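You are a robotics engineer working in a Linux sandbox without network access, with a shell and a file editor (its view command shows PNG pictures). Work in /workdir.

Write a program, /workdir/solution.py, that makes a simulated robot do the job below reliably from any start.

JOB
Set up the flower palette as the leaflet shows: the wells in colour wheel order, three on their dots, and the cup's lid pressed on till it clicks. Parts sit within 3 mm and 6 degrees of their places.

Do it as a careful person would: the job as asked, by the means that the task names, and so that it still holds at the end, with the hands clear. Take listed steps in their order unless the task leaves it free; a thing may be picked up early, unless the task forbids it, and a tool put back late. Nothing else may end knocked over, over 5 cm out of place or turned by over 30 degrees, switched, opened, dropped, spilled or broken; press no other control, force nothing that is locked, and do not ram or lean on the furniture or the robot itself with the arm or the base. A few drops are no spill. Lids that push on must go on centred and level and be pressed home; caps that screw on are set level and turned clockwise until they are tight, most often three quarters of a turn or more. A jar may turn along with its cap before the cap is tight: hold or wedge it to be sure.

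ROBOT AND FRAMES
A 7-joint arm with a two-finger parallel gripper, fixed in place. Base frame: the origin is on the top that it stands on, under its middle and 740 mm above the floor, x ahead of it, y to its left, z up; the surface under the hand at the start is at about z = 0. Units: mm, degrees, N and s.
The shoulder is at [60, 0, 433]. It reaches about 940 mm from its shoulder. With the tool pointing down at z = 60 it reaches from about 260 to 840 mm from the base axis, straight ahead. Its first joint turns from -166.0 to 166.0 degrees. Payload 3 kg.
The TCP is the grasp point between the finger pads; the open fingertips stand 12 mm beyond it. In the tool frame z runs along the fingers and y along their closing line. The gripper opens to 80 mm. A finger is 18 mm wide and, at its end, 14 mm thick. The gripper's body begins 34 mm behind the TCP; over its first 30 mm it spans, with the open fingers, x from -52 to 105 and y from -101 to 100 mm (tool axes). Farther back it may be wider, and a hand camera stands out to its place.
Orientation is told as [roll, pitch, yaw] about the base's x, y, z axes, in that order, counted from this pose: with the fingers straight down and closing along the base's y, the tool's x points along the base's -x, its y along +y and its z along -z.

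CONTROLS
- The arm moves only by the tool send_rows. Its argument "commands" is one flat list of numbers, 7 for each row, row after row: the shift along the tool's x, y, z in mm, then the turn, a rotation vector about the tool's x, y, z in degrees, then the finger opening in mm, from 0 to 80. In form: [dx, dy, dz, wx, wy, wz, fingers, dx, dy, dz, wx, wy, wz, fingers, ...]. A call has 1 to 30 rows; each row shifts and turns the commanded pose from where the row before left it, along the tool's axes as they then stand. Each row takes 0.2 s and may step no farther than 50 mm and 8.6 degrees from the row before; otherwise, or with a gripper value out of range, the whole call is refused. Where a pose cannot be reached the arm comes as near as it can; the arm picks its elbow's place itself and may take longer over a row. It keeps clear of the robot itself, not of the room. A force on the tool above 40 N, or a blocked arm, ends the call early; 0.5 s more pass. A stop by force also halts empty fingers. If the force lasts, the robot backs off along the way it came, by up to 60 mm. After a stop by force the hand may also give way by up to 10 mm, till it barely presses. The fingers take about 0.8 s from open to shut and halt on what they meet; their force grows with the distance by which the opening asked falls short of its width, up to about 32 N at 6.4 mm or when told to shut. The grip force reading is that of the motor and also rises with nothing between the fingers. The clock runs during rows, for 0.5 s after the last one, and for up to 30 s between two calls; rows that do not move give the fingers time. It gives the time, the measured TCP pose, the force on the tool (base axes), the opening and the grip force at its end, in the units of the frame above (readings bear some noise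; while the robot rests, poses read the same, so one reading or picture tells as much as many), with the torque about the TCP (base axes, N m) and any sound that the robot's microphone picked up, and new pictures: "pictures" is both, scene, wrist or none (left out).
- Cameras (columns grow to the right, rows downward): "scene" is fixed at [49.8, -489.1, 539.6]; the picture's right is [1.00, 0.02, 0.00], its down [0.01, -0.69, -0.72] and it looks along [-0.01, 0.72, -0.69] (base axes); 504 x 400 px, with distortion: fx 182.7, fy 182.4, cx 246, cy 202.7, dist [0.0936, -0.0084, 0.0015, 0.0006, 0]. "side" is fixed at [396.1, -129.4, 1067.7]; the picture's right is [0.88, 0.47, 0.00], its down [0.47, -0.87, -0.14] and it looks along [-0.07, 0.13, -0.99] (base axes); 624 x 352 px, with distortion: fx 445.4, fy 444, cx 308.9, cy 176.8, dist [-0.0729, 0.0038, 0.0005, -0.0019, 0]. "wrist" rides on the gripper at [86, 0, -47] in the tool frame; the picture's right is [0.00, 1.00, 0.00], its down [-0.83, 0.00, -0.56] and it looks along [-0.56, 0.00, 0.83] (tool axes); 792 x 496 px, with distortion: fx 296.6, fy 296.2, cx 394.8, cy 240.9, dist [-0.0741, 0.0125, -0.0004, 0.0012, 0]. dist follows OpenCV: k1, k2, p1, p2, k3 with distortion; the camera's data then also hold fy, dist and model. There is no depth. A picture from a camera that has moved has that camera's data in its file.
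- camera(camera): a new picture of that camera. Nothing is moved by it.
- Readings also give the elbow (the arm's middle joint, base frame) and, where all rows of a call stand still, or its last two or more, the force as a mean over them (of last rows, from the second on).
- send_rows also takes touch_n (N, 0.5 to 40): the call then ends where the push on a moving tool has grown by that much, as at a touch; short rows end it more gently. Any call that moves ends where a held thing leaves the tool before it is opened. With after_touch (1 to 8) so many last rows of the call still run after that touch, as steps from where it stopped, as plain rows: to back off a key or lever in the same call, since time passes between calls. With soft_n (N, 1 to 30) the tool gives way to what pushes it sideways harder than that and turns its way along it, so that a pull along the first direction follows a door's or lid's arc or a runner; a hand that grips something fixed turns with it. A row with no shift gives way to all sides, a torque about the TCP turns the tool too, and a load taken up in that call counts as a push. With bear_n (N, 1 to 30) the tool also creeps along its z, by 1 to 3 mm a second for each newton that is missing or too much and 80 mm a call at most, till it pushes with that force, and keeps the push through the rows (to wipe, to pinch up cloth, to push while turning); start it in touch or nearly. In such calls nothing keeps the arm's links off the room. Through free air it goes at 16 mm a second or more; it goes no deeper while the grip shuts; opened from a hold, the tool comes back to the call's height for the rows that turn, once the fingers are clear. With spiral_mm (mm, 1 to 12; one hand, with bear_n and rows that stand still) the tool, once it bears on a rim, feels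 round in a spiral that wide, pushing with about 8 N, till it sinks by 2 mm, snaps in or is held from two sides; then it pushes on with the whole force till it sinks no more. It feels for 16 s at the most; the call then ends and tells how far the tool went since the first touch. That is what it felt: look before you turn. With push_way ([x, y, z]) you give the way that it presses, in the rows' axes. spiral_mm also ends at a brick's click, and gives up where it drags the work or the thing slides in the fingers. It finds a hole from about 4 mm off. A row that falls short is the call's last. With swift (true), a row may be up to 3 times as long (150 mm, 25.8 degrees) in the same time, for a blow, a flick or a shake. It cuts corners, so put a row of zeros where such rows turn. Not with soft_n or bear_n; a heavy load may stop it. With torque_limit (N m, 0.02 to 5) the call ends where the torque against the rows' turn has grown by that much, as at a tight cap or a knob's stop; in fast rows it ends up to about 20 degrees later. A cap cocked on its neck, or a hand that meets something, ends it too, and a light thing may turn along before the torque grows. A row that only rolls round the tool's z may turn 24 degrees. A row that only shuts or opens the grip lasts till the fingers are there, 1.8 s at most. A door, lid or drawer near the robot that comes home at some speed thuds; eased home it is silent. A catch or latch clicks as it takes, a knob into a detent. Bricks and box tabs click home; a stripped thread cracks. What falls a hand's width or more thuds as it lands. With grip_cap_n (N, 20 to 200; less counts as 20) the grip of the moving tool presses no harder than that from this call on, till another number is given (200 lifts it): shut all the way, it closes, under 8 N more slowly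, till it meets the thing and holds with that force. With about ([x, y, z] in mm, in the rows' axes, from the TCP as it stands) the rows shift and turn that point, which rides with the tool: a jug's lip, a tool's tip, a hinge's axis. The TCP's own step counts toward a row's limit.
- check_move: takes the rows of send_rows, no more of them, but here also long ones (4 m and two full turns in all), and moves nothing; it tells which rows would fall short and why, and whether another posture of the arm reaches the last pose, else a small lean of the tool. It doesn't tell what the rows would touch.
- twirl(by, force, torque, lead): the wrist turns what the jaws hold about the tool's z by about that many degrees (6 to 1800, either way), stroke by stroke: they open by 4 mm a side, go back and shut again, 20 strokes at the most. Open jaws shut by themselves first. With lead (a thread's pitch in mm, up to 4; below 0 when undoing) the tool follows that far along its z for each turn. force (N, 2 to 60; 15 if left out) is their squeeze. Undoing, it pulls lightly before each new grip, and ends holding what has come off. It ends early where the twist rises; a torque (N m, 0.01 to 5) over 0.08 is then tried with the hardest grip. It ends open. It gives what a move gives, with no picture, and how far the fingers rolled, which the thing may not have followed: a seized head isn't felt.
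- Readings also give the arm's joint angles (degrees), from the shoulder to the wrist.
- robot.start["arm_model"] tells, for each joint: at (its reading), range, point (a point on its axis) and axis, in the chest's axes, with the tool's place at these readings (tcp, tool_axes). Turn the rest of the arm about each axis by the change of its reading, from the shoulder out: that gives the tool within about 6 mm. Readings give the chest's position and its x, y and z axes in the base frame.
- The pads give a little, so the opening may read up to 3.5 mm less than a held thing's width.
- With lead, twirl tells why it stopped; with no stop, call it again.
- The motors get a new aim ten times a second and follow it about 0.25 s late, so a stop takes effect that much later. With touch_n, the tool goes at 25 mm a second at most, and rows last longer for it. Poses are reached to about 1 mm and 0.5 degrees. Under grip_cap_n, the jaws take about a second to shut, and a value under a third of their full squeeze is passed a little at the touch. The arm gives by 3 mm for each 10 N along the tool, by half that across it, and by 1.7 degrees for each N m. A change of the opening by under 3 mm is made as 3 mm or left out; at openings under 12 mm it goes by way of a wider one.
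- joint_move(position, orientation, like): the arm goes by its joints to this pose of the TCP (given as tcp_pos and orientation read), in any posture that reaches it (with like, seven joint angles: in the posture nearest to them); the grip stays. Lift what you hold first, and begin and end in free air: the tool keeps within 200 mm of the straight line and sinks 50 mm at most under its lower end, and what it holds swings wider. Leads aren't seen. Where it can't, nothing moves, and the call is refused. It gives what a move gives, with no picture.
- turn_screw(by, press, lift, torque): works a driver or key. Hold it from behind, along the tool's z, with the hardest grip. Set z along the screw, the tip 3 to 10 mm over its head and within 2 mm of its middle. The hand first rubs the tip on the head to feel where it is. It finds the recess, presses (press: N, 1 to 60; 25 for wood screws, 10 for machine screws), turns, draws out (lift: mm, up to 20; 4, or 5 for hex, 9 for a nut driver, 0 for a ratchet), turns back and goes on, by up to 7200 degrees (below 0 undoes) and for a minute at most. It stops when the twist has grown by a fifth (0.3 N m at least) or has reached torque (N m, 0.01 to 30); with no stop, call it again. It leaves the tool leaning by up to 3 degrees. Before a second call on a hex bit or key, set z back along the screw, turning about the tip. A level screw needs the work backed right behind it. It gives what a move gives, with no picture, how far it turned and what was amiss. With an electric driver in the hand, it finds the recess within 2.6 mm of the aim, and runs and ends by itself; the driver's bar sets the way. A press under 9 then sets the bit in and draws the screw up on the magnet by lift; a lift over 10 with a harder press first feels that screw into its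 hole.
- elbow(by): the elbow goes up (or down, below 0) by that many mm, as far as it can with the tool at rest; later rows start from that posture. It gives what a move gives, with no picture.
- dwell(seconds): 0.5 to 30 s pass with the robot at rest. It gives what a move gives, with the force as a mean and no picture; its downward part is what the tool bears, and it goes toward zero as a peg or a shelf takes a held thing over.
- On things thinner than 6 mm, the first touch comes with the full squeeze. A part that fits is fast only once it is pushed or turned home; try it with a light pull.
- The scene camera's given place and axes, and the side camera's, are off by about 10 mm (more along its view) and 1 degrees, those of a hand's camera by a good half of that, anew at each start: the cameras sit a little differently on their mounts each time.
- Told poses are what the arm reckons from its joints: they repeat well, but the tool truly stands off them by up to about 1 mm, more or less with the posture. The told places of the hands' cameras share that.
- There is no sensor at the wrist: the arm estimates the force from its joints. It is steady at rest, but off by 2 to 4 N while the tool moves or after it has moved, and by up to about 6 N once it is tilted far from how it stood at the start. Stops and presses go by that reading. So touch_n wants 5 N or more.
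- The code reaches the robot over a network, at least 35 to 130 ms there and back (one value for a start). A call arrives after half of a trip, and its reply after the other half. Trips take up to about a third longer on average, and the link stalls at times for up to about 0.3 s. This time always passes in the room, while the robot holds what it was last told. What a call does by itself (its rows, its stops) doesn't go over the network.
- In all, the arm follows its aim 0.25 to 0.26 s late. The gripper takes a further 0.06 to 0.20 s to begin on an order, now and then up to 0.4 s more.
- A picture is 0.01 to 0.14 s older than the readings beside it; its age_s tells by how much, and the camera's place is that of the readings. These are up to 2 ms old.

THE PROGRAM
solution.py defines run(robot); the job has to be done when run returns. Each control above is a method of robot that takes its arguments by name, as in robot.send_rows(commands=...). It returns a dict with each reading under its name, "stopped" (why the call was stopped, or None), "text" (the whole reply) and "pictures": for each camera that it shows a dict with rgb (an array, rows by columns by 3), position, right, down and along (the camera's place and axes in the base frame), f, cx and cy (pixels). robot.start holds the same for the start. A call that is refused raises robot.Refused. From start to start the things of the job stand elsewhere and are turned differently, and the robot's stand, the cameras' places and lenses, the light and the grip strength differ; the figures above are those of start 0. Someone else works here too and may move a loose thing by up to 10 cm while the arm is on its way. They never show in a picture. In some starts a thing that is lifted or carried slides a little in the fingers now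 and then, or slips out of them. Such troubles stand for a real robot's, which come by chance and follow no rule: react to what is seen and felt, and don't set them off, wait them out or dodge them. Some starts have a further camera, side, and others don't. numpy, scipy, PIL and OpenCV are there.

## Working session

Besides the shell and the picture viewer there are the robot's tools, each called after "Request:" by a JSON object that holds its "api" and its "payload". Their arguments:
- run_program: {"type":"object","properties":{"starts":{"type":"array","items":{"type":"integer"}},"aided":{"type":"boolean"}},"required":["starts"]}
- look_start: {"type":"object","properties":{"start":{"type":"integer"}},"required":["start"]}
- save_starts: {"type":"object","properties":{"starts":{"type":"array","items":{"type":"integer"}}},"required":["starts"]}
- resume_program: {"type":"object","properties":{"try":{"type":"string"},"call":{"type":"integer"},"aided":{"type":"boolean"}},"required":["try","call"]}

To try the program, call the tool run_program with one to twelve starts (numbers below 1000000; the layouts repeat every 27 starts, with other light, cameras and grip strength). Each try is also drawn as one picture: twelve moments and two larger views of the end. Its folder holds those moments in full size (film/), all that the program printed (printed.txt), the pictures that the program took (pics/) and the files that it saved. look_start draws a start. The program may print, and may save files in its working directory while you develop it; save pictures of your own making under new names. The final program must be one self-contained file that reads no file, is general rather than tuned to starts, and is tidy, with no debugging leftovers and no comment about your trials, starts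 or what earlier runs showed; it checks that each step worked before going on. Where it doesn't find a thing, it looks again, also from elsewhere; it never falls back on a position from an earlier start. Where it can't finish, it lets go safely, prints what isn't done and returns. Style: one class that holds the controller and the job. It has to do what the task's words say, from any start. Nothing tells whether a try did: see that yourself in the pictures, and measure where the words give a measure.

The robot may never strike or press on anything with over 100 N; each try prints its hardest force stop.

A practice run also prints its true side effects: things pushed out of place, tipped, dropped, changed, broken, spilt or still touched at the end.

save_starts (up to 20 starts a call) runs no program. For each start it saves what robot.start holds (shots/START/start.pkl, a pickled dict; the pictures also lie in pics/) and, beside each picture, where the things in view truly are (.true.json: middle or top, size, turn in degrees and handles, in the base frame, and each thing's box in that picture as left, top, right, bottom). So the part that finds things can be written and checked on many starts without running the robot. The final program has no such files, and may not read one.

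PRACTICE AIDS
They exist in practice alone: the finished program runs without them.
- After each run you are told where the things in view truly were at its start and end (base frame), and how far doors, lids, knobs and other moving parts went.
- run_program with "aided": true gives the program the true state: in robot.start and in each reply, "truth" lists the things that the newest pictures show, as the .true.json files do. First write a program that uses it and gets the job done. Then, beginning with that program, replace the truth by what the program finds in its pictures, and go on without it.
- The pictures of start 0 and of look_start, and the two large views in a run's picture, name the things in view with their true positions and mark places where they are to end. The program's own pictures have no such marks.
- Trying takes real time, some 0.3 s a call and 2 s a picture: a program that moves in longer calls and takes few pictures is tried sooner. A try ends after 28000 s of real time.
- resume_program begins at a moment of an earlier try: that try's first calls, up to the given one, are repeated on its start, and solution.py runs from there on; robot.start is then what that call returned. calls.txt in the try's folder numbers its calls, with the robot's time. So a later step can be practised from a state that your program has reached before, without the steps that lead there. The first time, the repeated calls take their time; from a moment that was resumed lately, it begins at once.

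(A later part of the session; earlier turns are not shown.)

```bash
cd /workdir && cat src/a_head.py src/b_motion.py
```

```text
"""Set up the flower palette: the dish, the twelve wells, the cup and its lid.

Lengths are in mm and angles in degrees. A pose is a 4 x 4 matrix in the base frame. A part's
origin is the middle of its foot; a well's x runs to its tip, the palette's to the yellow seat.
"""
import itertools
from collections import namedtuple
from types import SimpleNamespace

import cv2
import numpy as np
from scipy.optimize import least_squares
from scipy.spatial import ConvexHull
from scipy.spatial.transform import Rotation
from scipy.stats import siegelslopes


def pose(x=0.0, y=0.0, z=0.0, yaw=0.0, pitch=0.0, roll=0.0):
    matrix = np.eye(4)
    matrix[:3, :3] = Rotation.from_euler("ZYX", [yaw, pitch, roll], degrees=True).as_matrix()
    matrix[:3, 3] = x, y, z
    return matrix


def shifted(frame, shift):
    matrix = frame.copy()
    matrix[:len(shift), 3] += shift
    return matrix


def placed(frame, points):
    return points @ frame[:3, :3].T + frame[:3, 3]


def heading(frame):
    return np.degrees(np.arctan2(-frame[0, 1], frame[1, 1]))


def upright(frame):
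    return pose(*frame[:3, 3], heading(frame))


def turn_between(a, b):
    return np.degrees(Rotation.from_matrix(a[:3, :3].T @ b[:3, :3]).as_rotvec())


def differ(a, b, shift, turn):
    return np.linalg.norm(a[:3, 3] - b[:3, 3]) > shift or np.linalg.norm(turn_between(a, b)) > turn


def wrapped(angle):
    return (angle + 180) % 360 - 180


def circle(radius, sides=24):
    angle = np.arange(sides) * 2 * np.pi / sides
    return radius * np.c_[np.cos(angle), np.sin(angle)]


def outward(outline):
    side = np.roll(outline, -1, 0) - outline
    return np.c_[side[:, 1], -side[:, 0]] / np.linalg.norm(side, axis=1)[:, None]


def grown(outline, by):
    after = outward(outline)
    before = np.roll(after, 1, 0)
    return outline + by * (after + before) / (1 + (after * before).sum(1))[:, None]


def level(outline, z):
    return np.c_[outline, np.full(len(outline), z)]


def prism(outline, foot, top):
    return np.r_[level(outline, foot), level(outline, top)]


def box(xs, ys, zs):
    return np.array([(x, y, z) for x in xs for y in ys for z in zs], float)


# The paints in wheel order: hue, and brightness against the well's white rim.
PAINTS = {
    "yellow": (48, 1.2), "amber": (34, 1.15), "orange": (16, 1.2), "red": (0, 1.05), "rose": (337, 1.17),
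    "plum": (327, 0.65), "violet": (263, 0.9), "ultramarine": (237, 0.7), "sky blue": (208, 1.1),
    "teal": (178, 0.65), "green": (122, 0.55), "lime": (75, 0.9)}

# The parts. A wall is (outline, top, foot, facing, shading). It faces outward (1) or inward (-1);
# shading says whether the level face is sure to be the brighter one at its top and at its foot.
PETAL = np.array([(28, 0), (12, 16), (-4, 16), (-28, 5), (-28, -5), (-4, -16), (12, -16)])
SEATS = [pose(yaw=-30 * k) @ pose(94, 0, 14) for k in range(12)]
DOTS = {"yellow": 0, "red": 3, "ultramarine": 7}
DOT_PLACES = np.array([placed(SEATS[k], np.array([3.5, 0, 0.2])) for k in DOTS.values()])
WALLS = {
    "well": [(PETAL, 20, 0, 1, (1, 0)), (grown(PETAL, -1.6), 20, 16.5, -1, (1, 0))],
    "dish": [(circle(52.2, 32), 13, 0, 1, (1, 0)), (circle(49, 32), 13, None, -1, (1, 0)),
             (circle(26.3), 26, None, 1, (1, 0)), (circle(22.9), 26, None, -1, (1, 0))],
    "cup": [(circle(22.1), 46, 0, 1, (0, 0)), (circle(19), 46, None, -1, (1, 0))],
    "lid": [(circle(23.4), 10.8, 7.8, 1, (0, 0)), (circle(9.3, 12), 23.9, None, 1, (0, 0))],
    "palette": [(circle(131, 96), 14, None, 1, (0, 0)),
                (circle(55.8, 32), 19, 14, 1, (1, 1)), (circle(53.3, 32), 19, 14, -1, (1, 1))]
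    + [(placed(seat, level(grown(PETAL, by), 0))[:, :2], 19, 14, facing, (1, 1))
       for seat in SEATS for by, facing in ((1.15, -1), (3.65, 1))],
}
BODIES = {
    "well": [prism(PETAL, 0, 20)],
    "dish": [prism(circle(52, 16), 0, 13), prism(circle(26, 16), 0, 26)],
    "cup": [prism(circle(22, 16), 0, 46)],
    "lid": [prism(circle(23.5, 16), 0, 10.5), prism(circle(9, 8), 0, 25)],
    "palette": [prism(circle(131, 24), 0, 19)],
}
# How well a part's edges must fit a picture: where it is expected, and anywhere else.
LEAST_FIT = {"well": (0.33, 0.35), "dish": (0.38, 0.45), "cup": (0.38, 0.45), "lid": (0.38, 0.48), "palette": (0.3, 0.36)}
# The leaflet's steps: each part, what it goes on, and its pose there.
STEPS = {"dish": ("palette", pose(z=14)), **{name: ("palette", seat) for name, seat in zip(PAINTS, SEATS)},
         "cup": ("dish", pose(z=3.5)), "lid": ("cup", pose(z=39))}
# How each kind is handled: the fingertips' height above its foot, its width, the opening to let it go,
# how far the hand rises to be clear of it, and how deep its seat is.
Hold = namedtuple("Hold", "tips width release rise depth")
HOLDS = {"well": Hold(7.5, 32, 37, 25, 5), "dish": Hold(14.5, 53, 68, 25, 5),
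         "cup": Hold(28, 44, 60, 33, 23), "lid": Hold(12.5, 17, 36, 25, 7)}
# From the leaflet's foot: the leaflet, and the space behind it, above it and at the side wall that the arm keeps out of.
LEAFLET = np.r_[box((0, 193), (-320, 320), (0,)), box((96,), (-320, 320), (265,))]
KEEP_OUT = [box((195, 600), (-1500, 1500), (0, 1500)), box((15, 600), (-1500, 1500), (560, 1500)),
            box((-1500, 600), (565, 1500), (0, 1500))]

# The arm. The hand frame is the tool frame turned over: z runs up the fingers, x to the camera.
LINKS = [(0, 333, 0), (0, 0, -90), (0, 316, 90), (82.5, 0, 90), (-82.5, 384, -90), (0, 0, 90), (88, 0, 90)]
JOINT_SIGN = np.array([1, 1, 1, -1, 1, -1, 1])
JOINT_ZERO = np.array([0, 0, 0, 0, 0, 180, 45])
ARM_FOOT = pose(60, 0, 100)
SHOULDER = np.array([60, 0, 433.0])
FLANGE = pose(z=207, yaw=135, roll=180)
CAMERA = np.array([86, 0, 47.0])
PLATE = box((-193, 147), (-130, 216), (70, 100))
POLE = prism(circle(35, 8) + (-160, 185), 100, 1500)
HAND = [box((-20, 20), (-102, 102), (36, 116)), box((-52, -20), (-16, 16), (49, 87))] + [
    np.array([(x, y, z) for x, z in side for y in (-15, 15)], float)
    for side in ([(79, 68), (100, 55), (94, 90), (114, 75)], [(20, 96), (20, 110), (84, 76), (94, 90)])]
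FINGER = [box((-9, 9), (0, 14), (-12, 20)), box((-10, 10), (0, 31), (20, 36))]
# Balls that cover the arm: link (0 is the base), x, y, z in the link's frame, radius.
BALLS = np.array([
    (0, 0, 0, 50, 78), (0, -60, 0, 50, 80), (0, 0, 0, 100, 65), (0, -100, 0, 50, 70),
    (1, 0, -80, 0, 60), (1, 0, -30, 0, 60), (1, 0, -20, -60, 60), (1, 0, 0, -120, 60), (1, 0, 0, -170, 60),
    (2, 0, 0, 30, 60), (2, 0, 0, 80, 60), (2, 0, -60, 20, 60), (2, 0, -120, 0, 60), (2, 0, -170, 0, 60),
    (3, 0, 0, -100, 60), (3, 80, 60, 0, 55), (4, 0, 0, 60, 55), (4, -80, 80, 0, 60),
    (5, 0, 0, -220, 60), (5, 0, 50, -180, 50), (5, 0, 85, -120, 35), (5, 0, 92, -70, 35), (5, 0, 65, 0, 62),
    (6, 0, 0, 0, 50), (6, 80, -10, 0, 50), (6, 80, 35, 0, 52), (7, 0, 0, 70, 50), (7, 45, 45, 85, 32)])


class PaletteJob:
    """Drives the arm through the job, with the wrist camera as its eye."""

    def __init__(self, robot):
        self.robot = robot
        self.reply = robot.start
        self.range = np.array(robot.start["arm_model"]["range"], float)
        self.aim = self.hand()
        self.opening = 80.0
        self.mount = np.zeros(6)
        self.white = np.ones(3, np.float32)
        self.edges = {kind: self.edge_model(walls) for kind, walls in WALLS.items()}
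        self.bodies = {kind: [self.solid(body) for body in bodies] for kind, bodies in BODIES.items()}
        self.hand_solids = [self.solid(block) for block in HAND]
        self.finger_solids = [self.solid(block) for block in FINGER]
        self.hand_skin = np.concatenate([self.skin(block) for block in HAND])
        self.finger_skin = np.concatenate([self.skin(block) for block in FINGER])
        self.stand = [(np.eye(4), self.solid(block)) for block in (PLATE, POLE)]
        self.furniture = []
        self.parts = {}
        self.home = set()
        self.spots = []
        self.failed = []
        self.barred = []
        self.way_back = []
        self.held = None
        self.clicked = False

    # Geometry: a solid is a convex body, given by the directions and distances of its bounding planes.

    @staticmethod
    def solid(corners):
        ways = np.delete(box((-1, 0, 1), (-1, 0, 1), (-1, 0, 1)), 13, 0)
        ways = np.r_[ConvexHull(corners).equations[:, :3], ways]
        ways = np.unique(np.round(ways / np.linalg.norm(ways, axis=1)[:, None], 4), axis=0)
        return ways, (corners @ ways.T).max(0)

    @staticmethod
    def skin(corners):
        """Points about 10 mm apart along the edges of a block of eight corners."""
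        pairs = [(corners[i], corners[i | bit]) for i in range(8) for bit in (1, 2, 4) if not i & bit]
        return np.concatenate([np.linspace(a, b, int(np.linalg.norm(b - a) / 10) + 2) for a, b in pairs])

    @staticmethod
    def gaps(points, solids):
        """How far each point is from the nearest of the (frame, solid) pairs."""
        nearest = np.full(points.shape[:-1], np.inf)
        for frame, (ways, limits) in solids:
            beyond = (points - frame[:3, 3]) @ (frame[:3, :3] @ ways.T) - limits
            nearest = np.minimum(nearest, beyond.max(-1))
        return nearest

    @staticmethod
    def hidden(eye, points, solids, margin=0.0):
        """Which points cannot be seen from the eye for one of the solids, grown by the margin."""
        blocked = np.zeros(len(points), bool)
        for frame, (ways, limits) in solids:
            ways = frame[:3, :3] @ ways.T
            rate = (eye - points) @ ways + 1e-9
            share = (limits + margin - (points - frame[:3, 3]) @ ways) / rate
            enters = np.where(rate < 0, share, 0).max(1).clip(0, None)
            blocked |= enters < np.where(rate > 0, share, 1).min(1).clip(None, 1)
        return blocked

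    @staticmethod
    def kind(name):
        return "well" if name in PAINTS else name

    @staticmethod
    def called(name):
        return f"{name} well" if name in PAINTS else name

    def things(self, *but):
        """The solids of the parts that stand about."""
        but += (self.held.name,) if self.held else ()
        return [(frame, body) for name, frame in self.parts.items() if name not in but
                for body in self.bodies[self.kind(name)]]

    # Kinematics and clearances.

    @staticmethod
    def link(index, angles):
        a, d, alpha = LINKS[index]
        turn = np.tile(pose(z=d), (len(angles), 1, 1))
        turn[:, 0, 0] = turn[:, 1, 1] = np.cos(angles)
        turn[:, 1, 0] = np.sin(angles)
        turn[:, 0, 1] = -np.sin(angles)
        return pose(a, roll=alpha) @ turn

    def frames(self, joints):
        """The frames of the base, the seven links and the hand, for each row of joint readings."""
        angles = np.radians(joints * JOINT_SIGN + JOINT_ZERO)
        frames = [np.tile(ARM_FOOT, (len(joints), 1, 1))]
        for index in range(7):
            frames.append(frames[-1] @ self.link(index, angles[:, index]))
        return np.stack(frames + [frames[-1] @ FLANGE], 1)

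    def solve(self, hand):
        """Joint readings that give this pose of the hand, one set for every few degrees of the last joint."""
        t7 = np.radians(np.arange(*self.range[6], 3.0) + JOINT_ZERO[6])
        sixth = hand @ np.linalg.inv(FLANGE) @ np.linalg.inv(self.link(6, t7))
        v = np.einsum("nji,nj->ni", sixth[:, :3, :3], SHOULDER - sixth[:, :3, 3])
        offset, upper, fore = LINKS[3][0], LINKS[2][1], LINKS[4][1]
        a, b = np.hypot(upper, offset), np.hypot(fore, offset)
        solutions = []
        with np.errstate(invalid="ignore"):
            t4 = np.arccos((a * a + b * b - (v * v).sum(1)) / (2 * a * b))
            t4 += np.arctan2(upper, offset) + np.arctan2(fore, offset) - 2 * np.pi
            elbow = self.link(3, t4)
            u = np.array([-offset, 0, -upper]) @ elbow[:, :3, :3] - (-offset, fore, 0)
            bend = np.arcsin(u[:, 1] / np.hypot(v[:, 0], v[:, 1]))
            for t6 in np.array([bend, np.pi - bend]) - np.arctan2(v[:, 1], v[:, 0]):
                wrist = self.link(5, t6)
                w = np.einsum("nij,nj->ni", wrist[:, :3, :3], v) * np.sign(u[:, :1])
                t5 = np.arctan2(-w[:, 1], w[:, 0])
                third = sixth[:, :3, :3] @ (elbow @ self.link(4, t5) @ wrist)[:, :3, :3].transpose(0, 2, 1)
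                for side in (1, -1):
                    t1 = np.arctan2(side * third[:, 1, 2], side * third[:, 0, 2])
                    t2 = side * np.arccos(third[:, 2, 2].clip(-1, 1))
                    t3 = np.arctan2(side * third[:, 2, 1], -side * third[:, 2, 0])
                    solutions.append(np.c_[t1, t2, t3, t4, t5, t6, t7])
        joints = (np.degrees(np.concatenate(solutions)) - JOINT_ZERO) * JOINT_SIGN
        joints[:, 5] = wrapped(joints[:, 5] - 90) + 90
        return joints[((joints > self.range[:, 0]) & (joints < self.range[:, 1])).all(1)]

    def arm_room(self, frames):
        """The links' spare clearance to the robot itself and to the furniture, for each posture."""
        link, radius = BALLS[:, 0], BALLS[:, 4]
        balls = np.einsum("nbij,bj->nbi", frames[:, link, :3], np.c_[BALLS[:, 1:4], np.ones(len(BALLS))])
        trunk, wrist, moving = link <= 2, link >= 5, link >= 3
        apart = np.linalg.norm(balls[:, trunk, None] - balls[:, None, wrist], axis=-1)
        apart -= radius[trunk, None] + radius[wrist]
        hand = frames[:, -1]
        in_hand = (balls[:, link <= 5] - hand[:, None, :3, 3]) @ hand[:, :3, :3]
        to_hand = self.gaps(in_hand, [(np.eye(4), solid) for solid in self.hand_solids]) - radius[link <= 5]
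        to_room = self.gaps(balls[:, moving], self.stand + self.furniture) - radius[moving]
        to_table = balls[:, moving, 2] - radius[moving] - 55
        return np.c_[apart.min(1), to_hand, to_room - 5, to_table].min(1) - 14

    def hand_points(self, hands, opening, load):
        finger = self.finger_skin + (0, opening / 2, 0)
        skin = np.r_[self.hand_skin, finger, finger * (1, -1, 1)]
        if load:
            skin = np.r_[skin, placed(load.grip, np.concatenate(BODIES[self.kind(load.name)]))]
        return skin @ hands[:, :3, :3].transpose(0, 2, 1) + hands[:, None, :3, 3]

    def hand_room(self, hands, opening, load=None):
        """The spare clearance of the hand and its load to the stand and the furniture, for each pose."""
        hands = np.asarray(hands)
        points = self.hand_points(hands, opening, load)
        corners = (PLATE - hands[:, None, :3, 3]) @ hands[:, :3, :3]
        poked = self.gaps(corners, [(np.eye(4), solid) for solid in self.hand_solids])
        return np.c_[self.gaps(points, self.stand[:1]), self.gaps(points, self.furniture) - 2, poked].min(1) - 7

    def low_room(self, hands, opening, things, load=None):
        """The clearance of the hand and its load to the table and these things, for each pose."""
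        points = self.hand_points(np.asarray(hands), opening, load)
        room = points[..., 2].copy()
        low = room < 95
        for frame, body in things:
            near = low & (np.abs(points[..., :2] - frame[:2, 3]).max(-1) < body[1].max() + 20)
            room[near] = np.minimum(room[near], self.gaps(points[near], [(frame, body)]))
        return room.min(1)

    def postures(self, hand, spare=9.0):
        """The postures for a pose of the hand that have this much room to spare, and how awkward each is."""
        joints = self.solve(hand)
        if not len(joints):
            return joints, np.zeros(0)
        play = np.minimum(joints - self.range[:, 0], self.range[:, 1] - joints).min(1)
        room = np.minimum(self.arm_room(self.frames(joints)), 3 * (play - 3))
        cost = np.abs(joints[:, [2, 4]]) @ (0.8, 0.4) + 3 * (25 - room).clip(0, None)
        for failed in self.failed:
            cost += 150 * np.exp(-np.abs(joints - failed).max(1) / 25)
        return joints[room > spare], cost[room > spare]

    # Motion.

    def hand(self):
        roll, pitch, yaw = self.reply["orientation"]
        return pose(*self.reply["tcp_pos"], yaw, pitch, roll) @ pose(yaw=180)

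    def joints(self):
        return np.array(self.reply["joint angles"], float)

    def rows_to(self, goals, step):
        rows, here = [], self.aim
        for goal in goals:
            shift, turn = goal[:3, 3] - here[:3, 3], turn_between(here, goal)
            count = int(max(np.linalg.norm(shift) / step, np.linalg.norm(turn) / 7)) + 1
            axes = here[:3, :3]
            for _ in range(count):
                rows += [*(shift @ axes / count * (1, -1, -1)), *(turn / count * (1, -1, -1)), self.opening]
                axes = axes @ Rotation.from_rotvec(turn / count, degrees=True).as_matrix()
            here = goal
        return [float(number) for number in rows]

    def reachable(self, *goals):
        return "fall short" not in self.robot.check_move(commands=self.rows_to(goals, 25))["text"]

    def glide(self, *goals, step=25.0, touch=None, pictures="none"):
        """Move the hand in straight lines. Returns whether it got there without a stop."""
        begin = self.aim
        guard = {"touch_n": touch} if touch else {}
        self.reply = self.robot.send_rows(commands=self.rows_to(goals, step), pictures=pictures, **guard)
        self.clicked |= "snap" in str(self.reply.get("heard"))
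        self.aim = goals[-1]
        if "on the row's line" in (self.reply["stopped"] or "") and len(goals) == 1:
            line = self.aim[:3, 3] - begin[:3, 3]
            share = (self.hand()[:3, 3] - begin[:3, 3]) @ line / max(line @ line, 1e-6)
            self.aim = shifted(self.aim, (np.clip(share, 0, 1) - 1) * line)
        elif self.reply["stopped"]:
            self.aim = self.hand()
        self.check_hold()
        return not self.reply["stopped"]

    def check_hold(self):
        if self.held and self.reply["grip_width"] < self.held.width - 4:
            name, frame, self.held = self.held.name, self.hand() @ self.held.grip, None
            self.parts[name] = pose(*frame[:2, 3], 4, heading(frame))
            raise RuntimeError(f"the {self.called(name)} slipped out of the fingers")

    def fingers(self, opening, pictures="none"):
        self.opening = float(opening)
        self.glide(self.aim, pictures=pictures)

    def path_is_clear(self, way):
        """Whether straight joint moves through these postures keep their distance from everything."""
        joints = np.concatenate([np.linspace(a, b, int(np.abs(b - a).max() / 2.5) + 3) for a, b in zip(way, way[1:])])
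        frames = self.frames(joints)
        room = self.arm_room(frames)
        if room.min() < min(0, room[0] - 1):
            return False
        hands, opening = frames[:, -1], self.reply["grip_width"]
        if self.held and (hands @ self.held.grip)[:, 2, 2].min() < np.cos(np.radians(25)):
            return False
        rooms = (self.hand_room(hands, opening, self.held) - 3, hands[:, 2, 3] - 65,
                 self.low_room(hands, opening, self.things(), self.held) - 10)
        return all(room.min() >= min(0, room[0] - 1, room[-1] - 1) for room in rooms)

    def route(self, goal):
        """Postures that lead to the goal round the base, low and without tipping what is held."""
        start = self.joints()
        if not self.held and self.path_is_clear([start, goal]):
            return [goal]
        hands = self.frames(np.linspace(start, goal, 25))[:, -1]
        yaws = np.unwrap([heading(hand) for hand in hands], period=360)[[0, -1]]
        x, y, z = (hands[[0, -1], :3, 3] - SHOULDER * (1, 1, 0)).T
        ends = np.c_[np.hypot(x, y), np.arctan2(y, x), z, yaws, -np.degrees(np.arcsin(hands[[0, -1], 2, 0]))]
        count = int(np.abs(goal - start).max() / 40) + 1
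        detours = [(lift, push, whole) for lift in (0, 20, 45, 90, 160) for push in (0, 40, -40, 90, -90, 150)
                   for whole in (False, True)]
        for lift, push, whole in sorted(detours, key=lambda d: d[0] + 0.3 * abs(d[1]) + 10 * d[2]):
            shares = np.linspace(0, 1, count + 1 + bool(lift or push or whole))
            way = [start]
            for share in shares if whole else shares[1:-1]:
                radius, bearing, height, yaw, pitch = ends[0] + share * (ends[1] - ends[0])
                place = SHOULDER[:2] + (radius + push) * np.array([np.cos(bearing), np.sin(bearing)])
                joints, cost = self.postures(pose(*place, height + lift, yaw, pitch))
                if not len(joints):
                    break
                way.append(joints[(np.abs(joints - start - share * (goal - start)).sum(1) + 0.3 * cost).argmin()])
            else:
                if self.path_is_clear(way + [goal]):
                    return way[1:] + [goal]
        return None

    def swing(self, joints, halvings=3):
        """Make a straight joint move, in halves if it is refused. Returns whether the arm got there."""
        hand = self.frames(joints[None])[0, -1]
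        orientation = Rotation.from_matrix((hand @ pose(yaw=180))[:3, :3]).as_euler("xyz", degrees=True)
        try:
            self.reply = self.robot.joint_move(
                position=hand[:3, 3].tolist(), orientation=orientation.tolist(), like=joints.tolist())
        except self.robot.Refused:
            if halvings and np.abs(joints - self.joints()).max() > 15:
                return self.swing((self.joints() + joints) / 2, halvings - 1) and self.swing(joints, halvings - 1)
            self.failed.append(joints)
            return False
        self.aim = self.hand() if self.reply["stopped"] else hand
        self.check_hold()
        if self.reply["stopped"]:
            raise RuntimeError("the arm was stopped on its way")
        return True

    def travel(self, goal):
        """Go through free air to a posture. Returns whether there was a way."""
        way = self.route(goal)
        return way is not None and all(self.swing(joints) for joints in way)

    def go_to(self, hands):
        """Travel to the handiest of these poses of the hand. Returns whether one was reached."""
        options = []
        for hand in hands:
            if self.hand_room([hand], self.opening)[0] > 10:
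                joints, cost = self.postures(hand)
                cost = cost + 0.25 * np.abs(joints - self.joints()).sum(1)
                options += [(cost.min(), joints[cost.argmin()])] if len(joints) else []
        return any(self.travel(joints) for _, joints in sorted(options, key=lambda option: option[0])[:4])
```

```bash
cd /workdir && cat src/c_vision.py
```

```text
    # Pictures.

    def view(self, picture):
        """A wrist picture, with the camera's told pose and the fingers that stand in its way."""
        told = pose(*picture["position"])
        axes = np.array([picture[axis] for axis in ("right", "down", "along")])
        told[:3, :3] = Rotation.from_matrix(axes.T).as_matrix()
        lens = np.array([[picture["f"], 0, picture["cx"]], [0, picture["fy"], picture["cy"]], [0, 0, 1.0]])
        fingers = [(self.hand() @ pose(yaw=yaw) @ pose(y=self.reply["grip_width"] / 2), solid)
                   for yaw in (0, 180) for solid in self.finger_solids]
        rgb = np.asarray(picture["rgb"], np.float32)
        return SimpleNamespace(told=told, lens=lens, dist=np.array(picture["dist"], float), fingers=fingers,
                               rgb=cv2.GaussianBlur(rgb, (0, 0), 1), log=np.log(cv2.GaussianBlur(rgb, (0, 0), 0.7) + 12))

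    def look(self):
        self.glide(self.aim, pictures="wrist")
        return self.view(self.reply["pictures"]["wrist"])

    def eye(self, view):
        return view.told @ pose(*self.mount)

    def project(self, view, points):
        local = placed(np.linalg.inv(self.eye(view)), points)
        x, y = np.moveaxis(local[..., :2] / np.maximum(local[..., 2:], 1), -1, 0)
        r2 = np.minimum(x * x + y * y, 4)
        k1, k2, p1, p2, k3 = view.dist
        radial = 1 + r2 * (k1 + r2 * (k2 + r2 * k3))
        bent = np.stack([x * radial + 2 * p1 * x * y + p2 * (r2 + 2 * x * x),
                         y * radial + 2 * p2 * x * y + p1 * (r2 + 2 * y * y)], -1)
        return bent * np.diag(view.lens)[:2] + view.lens[:2, 2]

    def onto_plane(self, view, pixels, z):
        flat = cv2.undistortPointsIter(np.array(pixels, float).reshape(-1, 1, 2), view.lens, view.dist, None, None,
                                       (cv2.TERM_CRITERIA_COUNT, 20, 0))[:, 0]
        eye = self.eye(view)
        rays = level(flat, 1) @ eye[:3, :3].T
        return eye[:3, 3] + rays * (z - eye[2, 3]) / np.minimum(rays[:, 2:], -1e-3)

    @staticmethod
    def sample(image, pixels):
        places = pixels.reshape(len(pixels), -1, 2).astype(np.float32)
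        values = cv2.remap(image, places, None, cv2.INTER_LINEAR, borderMode=cv2.BORDER_REPLICATE)
        return values.reshape(pixels.shape[:-1] + image.shape[2:])

    @staticmethod
    def inside(view, pixels, border=4):
        return ((pixels > border) & (pixels < np.array(view.rgb.shape[1::-1]) - 1 - border)).all(-1)

    def hsv(self, rgb):
        balanced = np.array(rgb / self.white, np.float32)
        return cv2.cvtColor(balanced.reshape(1, -1, 3), cv2.COLOR_RGB2HSV).reshape(balanced.shape)

    def covers(self, view, name):
        """The solids that may hide this part from the camera."""
        solids = self.things("palette", name) + self.stand[:1] + self.furniture[:1] + view.fingers
        if self.held and self.held.name != name:
            solids += [(self.hand() @ self.held.grip, body) for body in self.bodies[self.kind(self.held.name)]]
        return solids

    # Fitting a part's edges to a picture.

    @staticmethod
    def edge_model(walls):
        """Short edges as (end, end, normal, normal, way to the brighter side).

        An edge shows where just one of its normals faces the eye.
        """
        edges, up, none = [], np.array([0, 0, 1.0]), np.zeros(3)
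        for outline, top, foot, facing, shading in walls:
            normals = level(outward(outline) * facing, 0)
            for i, (a, b) in enumerate(zip(outline, np.roll(outline, -1, 0))):
                lines = [(np.r_[a, top], np.r_[b, top], up, none, -normals[i] * shading[0])]
                if foot is not None:
                    lines.append((np.r_[a, foot], np.r_[b, foot], normals[i], none, normals[i] * shading[1]))
                    if facing > 0 and top - foot > 15:
                        lines.append((np.r_[a, foot], np.r_[a, top], normals[i], normals[i - 1], none))
                for begin, end, *faces in lines:
                    cuts = np.linspace(begin, end, int(np.linalg.norm(end - begin) / 14) + 2)
                    edges += [(*ends, *faces) for ends in zip(cuts, cuts[1:])]
        return np.array(edges)

    def profiles(self, view, kind, frame, reach, covers):
        """For each edge in sight, the contrast across it in half pixels, and how it moves with the pose."""
        eye, edges = self.eye(view)[:3, 3], self.edges[kind]
        to_eye = placed(np.linalg.inv(frame), eye) - edges[:, 0]
        edges = edges[((to_eye * edges[:, 2]).sum(1) > 0) != ((to_eye * edges[:, 3]).sum(1) > 0)]
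        local = np.linspace(edges[:, 0], edges[:, 1], 9, axis=1)[:, 1:-1]
        points = placed(frame, local)
        pixels = self.project(view, points)
        probes = points[:, ::3].reshape(-1, 3)
        own = [(frame, body) for body in self.bodies[kind][1:]]
        covered = self.hidden(eye, probes, covers, 1.5) | self.hidden(eye, probes, own, -1)
        along = pixels[:, -1] - pixels[:, 0]
        length = np.linalg.norm(along, axis=1)
        seen = ~covered.reshape(-1, 3).any(1) & self.inside(view, pixels).all(1) & (length > 2)
        if seen.sum() < 8:
            return None
        across = (along[:, ::-1] * (1, -1))[seen] / length[seen, None]
        middles, pixels = local[seen, 3], pixels[seen]
        moved = np.array([self.project(view, placed(frame @ pose(*step), middles)) for step in 0.1 * np.eye(6)])
        rates = ((moved - pixels[:, 3]) * across).sum(2).T / 0.1
        span = int(min(1.3 * np.linalg.norm(rates * reach, axis=1).max(), 60)) + 4
        offsets = np.arange(-2 * span - 1, 2 * span + 2) / 2
        strips = self.sample(view.log, pixels[:, :, None] + offsets[:, None] * across[:, None, None]).mean(1)
        change = strips[:, 2:] - strips[:, :-2]
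        brighter = self.project(view, placed(frame, middles + edges[seen, 4])) - pixels[:, 3]
        wrong_way = change.sum(2) * np.round((brighter * across).sum(1), 3)[:, None] < 0
        return np.linalg.norm(change, axis=2) * np.where(wrong_way, 0, 1), rates

    def fit(self, view, kind, guess, spread, covers):
        """The pose near the guess that suits the picture's edges best, and how well it does, from 0 to 1.

        The spread is the guess's uncertainty along and about its axes, in the order that pose takes them.
        """
        spread = np.maximum(spread, 0.01)
        reach = 2 * spread
        found = self.profiles(view, kind, guess, reach, covers)
        if found is None:
            return guess, 0.0
        contrast, rates = found
        strength = contrast / (contrast + 0.06)
        strength -= cv2.blur(strength, (15, 1))
        middle, best = strength.shape[1] // 2, np.zeros((1, 6))
        random = np.random.default_rng(0)
        for scale, blur, keep in ((1, 2.5, 40), (0.2, 1.2, 10), (0.07, 0.6, 1)):
            steps = np.repeat(best, 4000 // len(best), 0) + random.uniform(-scale, scale, (4000, 6)) * reach
            steps = np.r_[best, steps.clip(-reach, reach)]
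            index = (np.rint(2 * steps @ rates.T).astype(int) + middle).clip(0, 2 * middle)
            score = cv2.GaussianBlur(strength, (13, 1), blur)[np.arange(len(rates)), index].sum(1)
            best = steps[np.argsort(0.05 * ((steps / spread) ** 2).sum(1) - score)[:keep]]
        step = best[0]
        for window in (4, 3, 3):
            found = self.profiles(view, kind, guess @ pose(*step), 0, covers)
            if found is None:
                return guess, 0.0
            contrast, rates = found
            rows, middle = np.arange(len(rates)), contrast.shape[1] // 2
            near = np.arange(middle - window, middle + window + 1)
            peaks = (contrast[:, near] >= contrast[:, near - 1]) & (contrast[:, near] > contrast[:, near + 1])
            index = near[(peaks * contrast[:, near] * np.exp(-((near - middle) / window) ** 2)).argmax(1)]
            left, top, right = (contrast[rows, index + k] for k in (-1, 0, 1))
            offset = (index - middle + ((right - left) / np.maximum(4 * top - 2 * left - 2 * right, 1e-6)).clip(-1, 1)) / 2
            weight = peaks.any(1) * top / (top + 0.04) / (1 + offset ** 2)
            normal = rates.T * weight / 0.4 ** 2
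            step = step + np.linalg.solve(normal @ rates + np.diag(spread ** -2), normal @ offset - step / spread ** 2)
        return guess @ pose(*step), weight.mean()

    # Finding things.

    def blobs(self, view, name, z):
        """Patches of a paint, as they would lie at this height: (centre, area, direction of length)."""
        hsv = self.hsv(view.rgb)
        mask = (np.abs(wrapped(hsv[..., 0] - PAINTS[name][0])) < 13) & (hsv[..., 1] > 0.37) & (hsv[..., 2] > 12)
        mask = cv2.morphologyEx(mask.astype(np.uint8), cv2.MORPH_OPEN, np.ones((3, 3), np.uint8))
        found = []
        for contour in cv2.findContours(mask, cv2.RETR_EXTERNAL, cv2.CHAIN_APPROX_NONE)[0]:
            if len(contour) < 16 or not self.inside(view, contour, 1).all():
                continue
            outline = self.onto_plane(view, contour, z)[:, :2]
            m = cv2.moments((outline - outline[0]).astype(np.float32))
            if m["m00"] > 60:
                centre = np.r_[outline[0] + np.array([m["m10"], m["m01"]]) / m["m00"], z]
                found.append((centre, m["m00"], np.degrees(np.arctan2(2 * m["mu11"], m["mu20"] - m["mu02"])) / 2))
        return found

    def rings(self, view, radius, z):
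        """The likeliest centres of a level ring of this radius and height."""
        corner = self.eye(view)[:2, 3] - 360
        grid = box(range(720), range(720), (z,)).reshape(720, 720, 3) + (*corner, 0)
        pixels = self.project(view, grid)
        flat = self.sample(view.log, pixels).mean(2)
        dx, dy = (np.gradient(flat, axis=axis) * self.inside(view, pixels) for axis in (0, 1))
        slopes = (dx + 1j * dy) ** 2 / (dx ** 2 + dy ** 2 + 0.02 ** 2)
        x, y = np.ogrid[-60:61, -60:61]
        ring = np.exp(-((np.hypot(x, y) - radius) / 1.5) ** 2 + 2j * np.arctan2(y, x))
        votes = sum(cv2.filter2D(part(slopes).astype(np.float32), -1, part(ring)) for part in (np.real, np.imag))
        peaks = np.argwhere(votes == cv2.dilate(votes, np.ones((21, 21))))
        return [grid[i, k] for i, k in peaks[np.argsort(-votes[tuple(peaks.T)])[:8]]]

    def colours(self, view, frame, outline, z):
        return self.sample(view.rgb, self.project(view, placed(frame, level(outline, z))))

    def looks_right(self, view, name, frame):
        """Whether what stands at this pose has the part's colour."""
        if name in PAINTS:
            hue, saturation, value = self.hsv(np.median(self.colours(view, frame, circle(6), 16.5), 0))
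            corners = grown(PETAL, -0.8)
            rim = np.linspace(corners, np.roll(corners, 1, 0), 5).reshape(-1, 2)
            value /= np.percentile(self.colours(view, frame, rim, 20)[:, 1], 80)
            hues, values = np.array(list(PAINTS.values())).T
            misses = np.hypot(wrapped(hue - hues) / 4, np.log(max(value, 0.01) / values) / 0.25)
            return saturation > 0.35 and list(PAINTS)[misses.argmin()] == name
        if name == "palette":
            return True
        radius, z = {"dish": (38, 3), "cup": (14, 46), "lid": (17, 10)}[name]
        hue, saturation, value = self.hsv(np.median(self.colours(view, frame, circle(radius), z), 0))
        value /= np.percentile(self.colours(view, frame, circle(radius + 25), 0)[:, 1], 75) + 1
        bluish = saturation > 0.2 and abs(hue - 195) < 30
        return {"dish": saturation < 0.25 and value > 0.5, "cup": bluish, "lid": value < 0.5 and not bluish}[name]

    def match(self, view, name, guess, spread):
        """The part's pose near the guess and the quality of the fit, which is 0 if it isn't there."""
        spread = np.array(spread, float)
        spread[3] *= name == "palette" or name in PAINTS
        frame, quality = self.fit(view, self.kind(name), guess, spread, self.covers(view, name))
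        return frame, quality if quality > LEAST_FIT[self.kind(name)][0] else 0.0

    def spot(self, view, name):
        """Where the picture shows the part, wherever that may be, and the quality of the fit, as with match."""
        if name == "palette":
            found = self.dots(view)
            guesses = [found[0]] if found else [
                pose(*centre[:2], 0, heading(self.parts[name])) for centre in self.rings(view, 55, 19)]
        elif name in PAINTS:
            guesses = [pose(*centre[:2], foot, direction + turn) @ pose(-1.5) for foot in (3, 16)
                       for centre, area, direction in self.blobs(view, name, foot + 17) if 400 < area < 1700
                       for turn in (0, 180)]
        else:
            radius, z = {"dish": (50.5, 13), "cup": (20, 46), "lid": (23.5, 10)}[name]
            guesses = [pose(*centre[:2], foot) for foot in (3, 16) for centre in self.rings(view, radius, foot + z)]
        best = None, 0.0
        for guess in guesses:
            top = placed(guess, np.array([[0, 0, 20.0]]))
            if not self.hidden(self.eye(view)[:3, 3], top, self.covers(view, name))[0]:
                frame, quality = self.match(view, name, guess, (3, 3, 2, 6, 0, 0))
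                quality -= 0.004 * max(guess[2, 3] - 3, 0)
                if quality > max(best[1], LEAST_FIT[self.kind(name)][1]) and self.looks_right(view, name, frame):
                    best = frame, quality
        return best

    def dots(self, view):
        """The palette's pose by its three dots, and the dots' pixels, or None."""
        model = DOT_PLACES[:, :2] @ (1, 1j)
        options = [[centre for centre, area, _ in self.blobs(view, name, DOT_PLACES[0, 2]) if 110 < area < 430]
                   for name in DOTS]
        least, best = 7, None
        for centres in map(np.array, itertools.product(*options)):
            seen = centres[:, :2] @ (1, 1j)
            stretch, origin = np.polyfit(model, seen, 1)
            miss = np.std(seen - stretch * model) + 20 * abs(abs(stretch) - 1)
            if miss < least:
                least = miss
                best = pose(origin.real, origin.imag, 0, np.angle(stretch, deg=True)), self.project(view, centres)
        return best

    def calibrate(self, sightings):
        """Find how the camera sits on its mount, and the palette with it, from several views of the dots."""
        def misses(values):
            self.mount = values[:6]
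            dots = placed(pose(*values[6:]), DOT_PLACES)
            pixels = [(self.project(view, dots) - seen).ravel() / 0.4 for view, seen in sightings]
            return np.r_[np.concatenate(pixels), values[:6] / (5, 5, 10, 0.7, 0.7, 0.7), values[8] / 0.3]

        palette = self.parts["palette"]
        result = least_squares(misses, np.r_[self.mount, palette[:3, 3], heading(palette)], loss="soft_l1")
        self.mount, self.parts["palette"] = result.x[:6], pose(*result.x[6:])
        return result

    def bare(self, views, points):
        """Which of these points show as bare table in any of the palette's views."""
        def tint(view, places):
            logs = np.log(self.sample(view.rgb, self.project(view, places)) / self.white + 2)
            return logs - logs.mean(-1, keepdims=True)

        around = placed(self.parts["palette"], level(circle(146, 72), 0))
        table = np.median(np.concatenate([tint(view, around) for view in views]), 0)
        return np.any([self.inside(view, self.project(view, points))
                       & (np.linalg.norm(tint(view, points) - table, axis=-1) < np.linalg.norm(table) / 2)
                       for view in views], 0)

    def leaflet_foot(self, views):
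        """The line where the bare table ends behind the palette, as a frame whose x points away."""
        along, across = np.arange(136, 240), np.arange(-100, 101, 8)
        points = placed(self.parts["palette"], box(along, across, (0,)).reshape(len(along), -1, 3))
        ends = along[np.cumsum(self.bare(views, points) - 0.5, 0).argmax(0)]
        slope, distance = siegelslopes(ends, across)
        return self.parts["palette"] @ pose(distance, yaw=-np.degrees(np.arctan(slope)))
```

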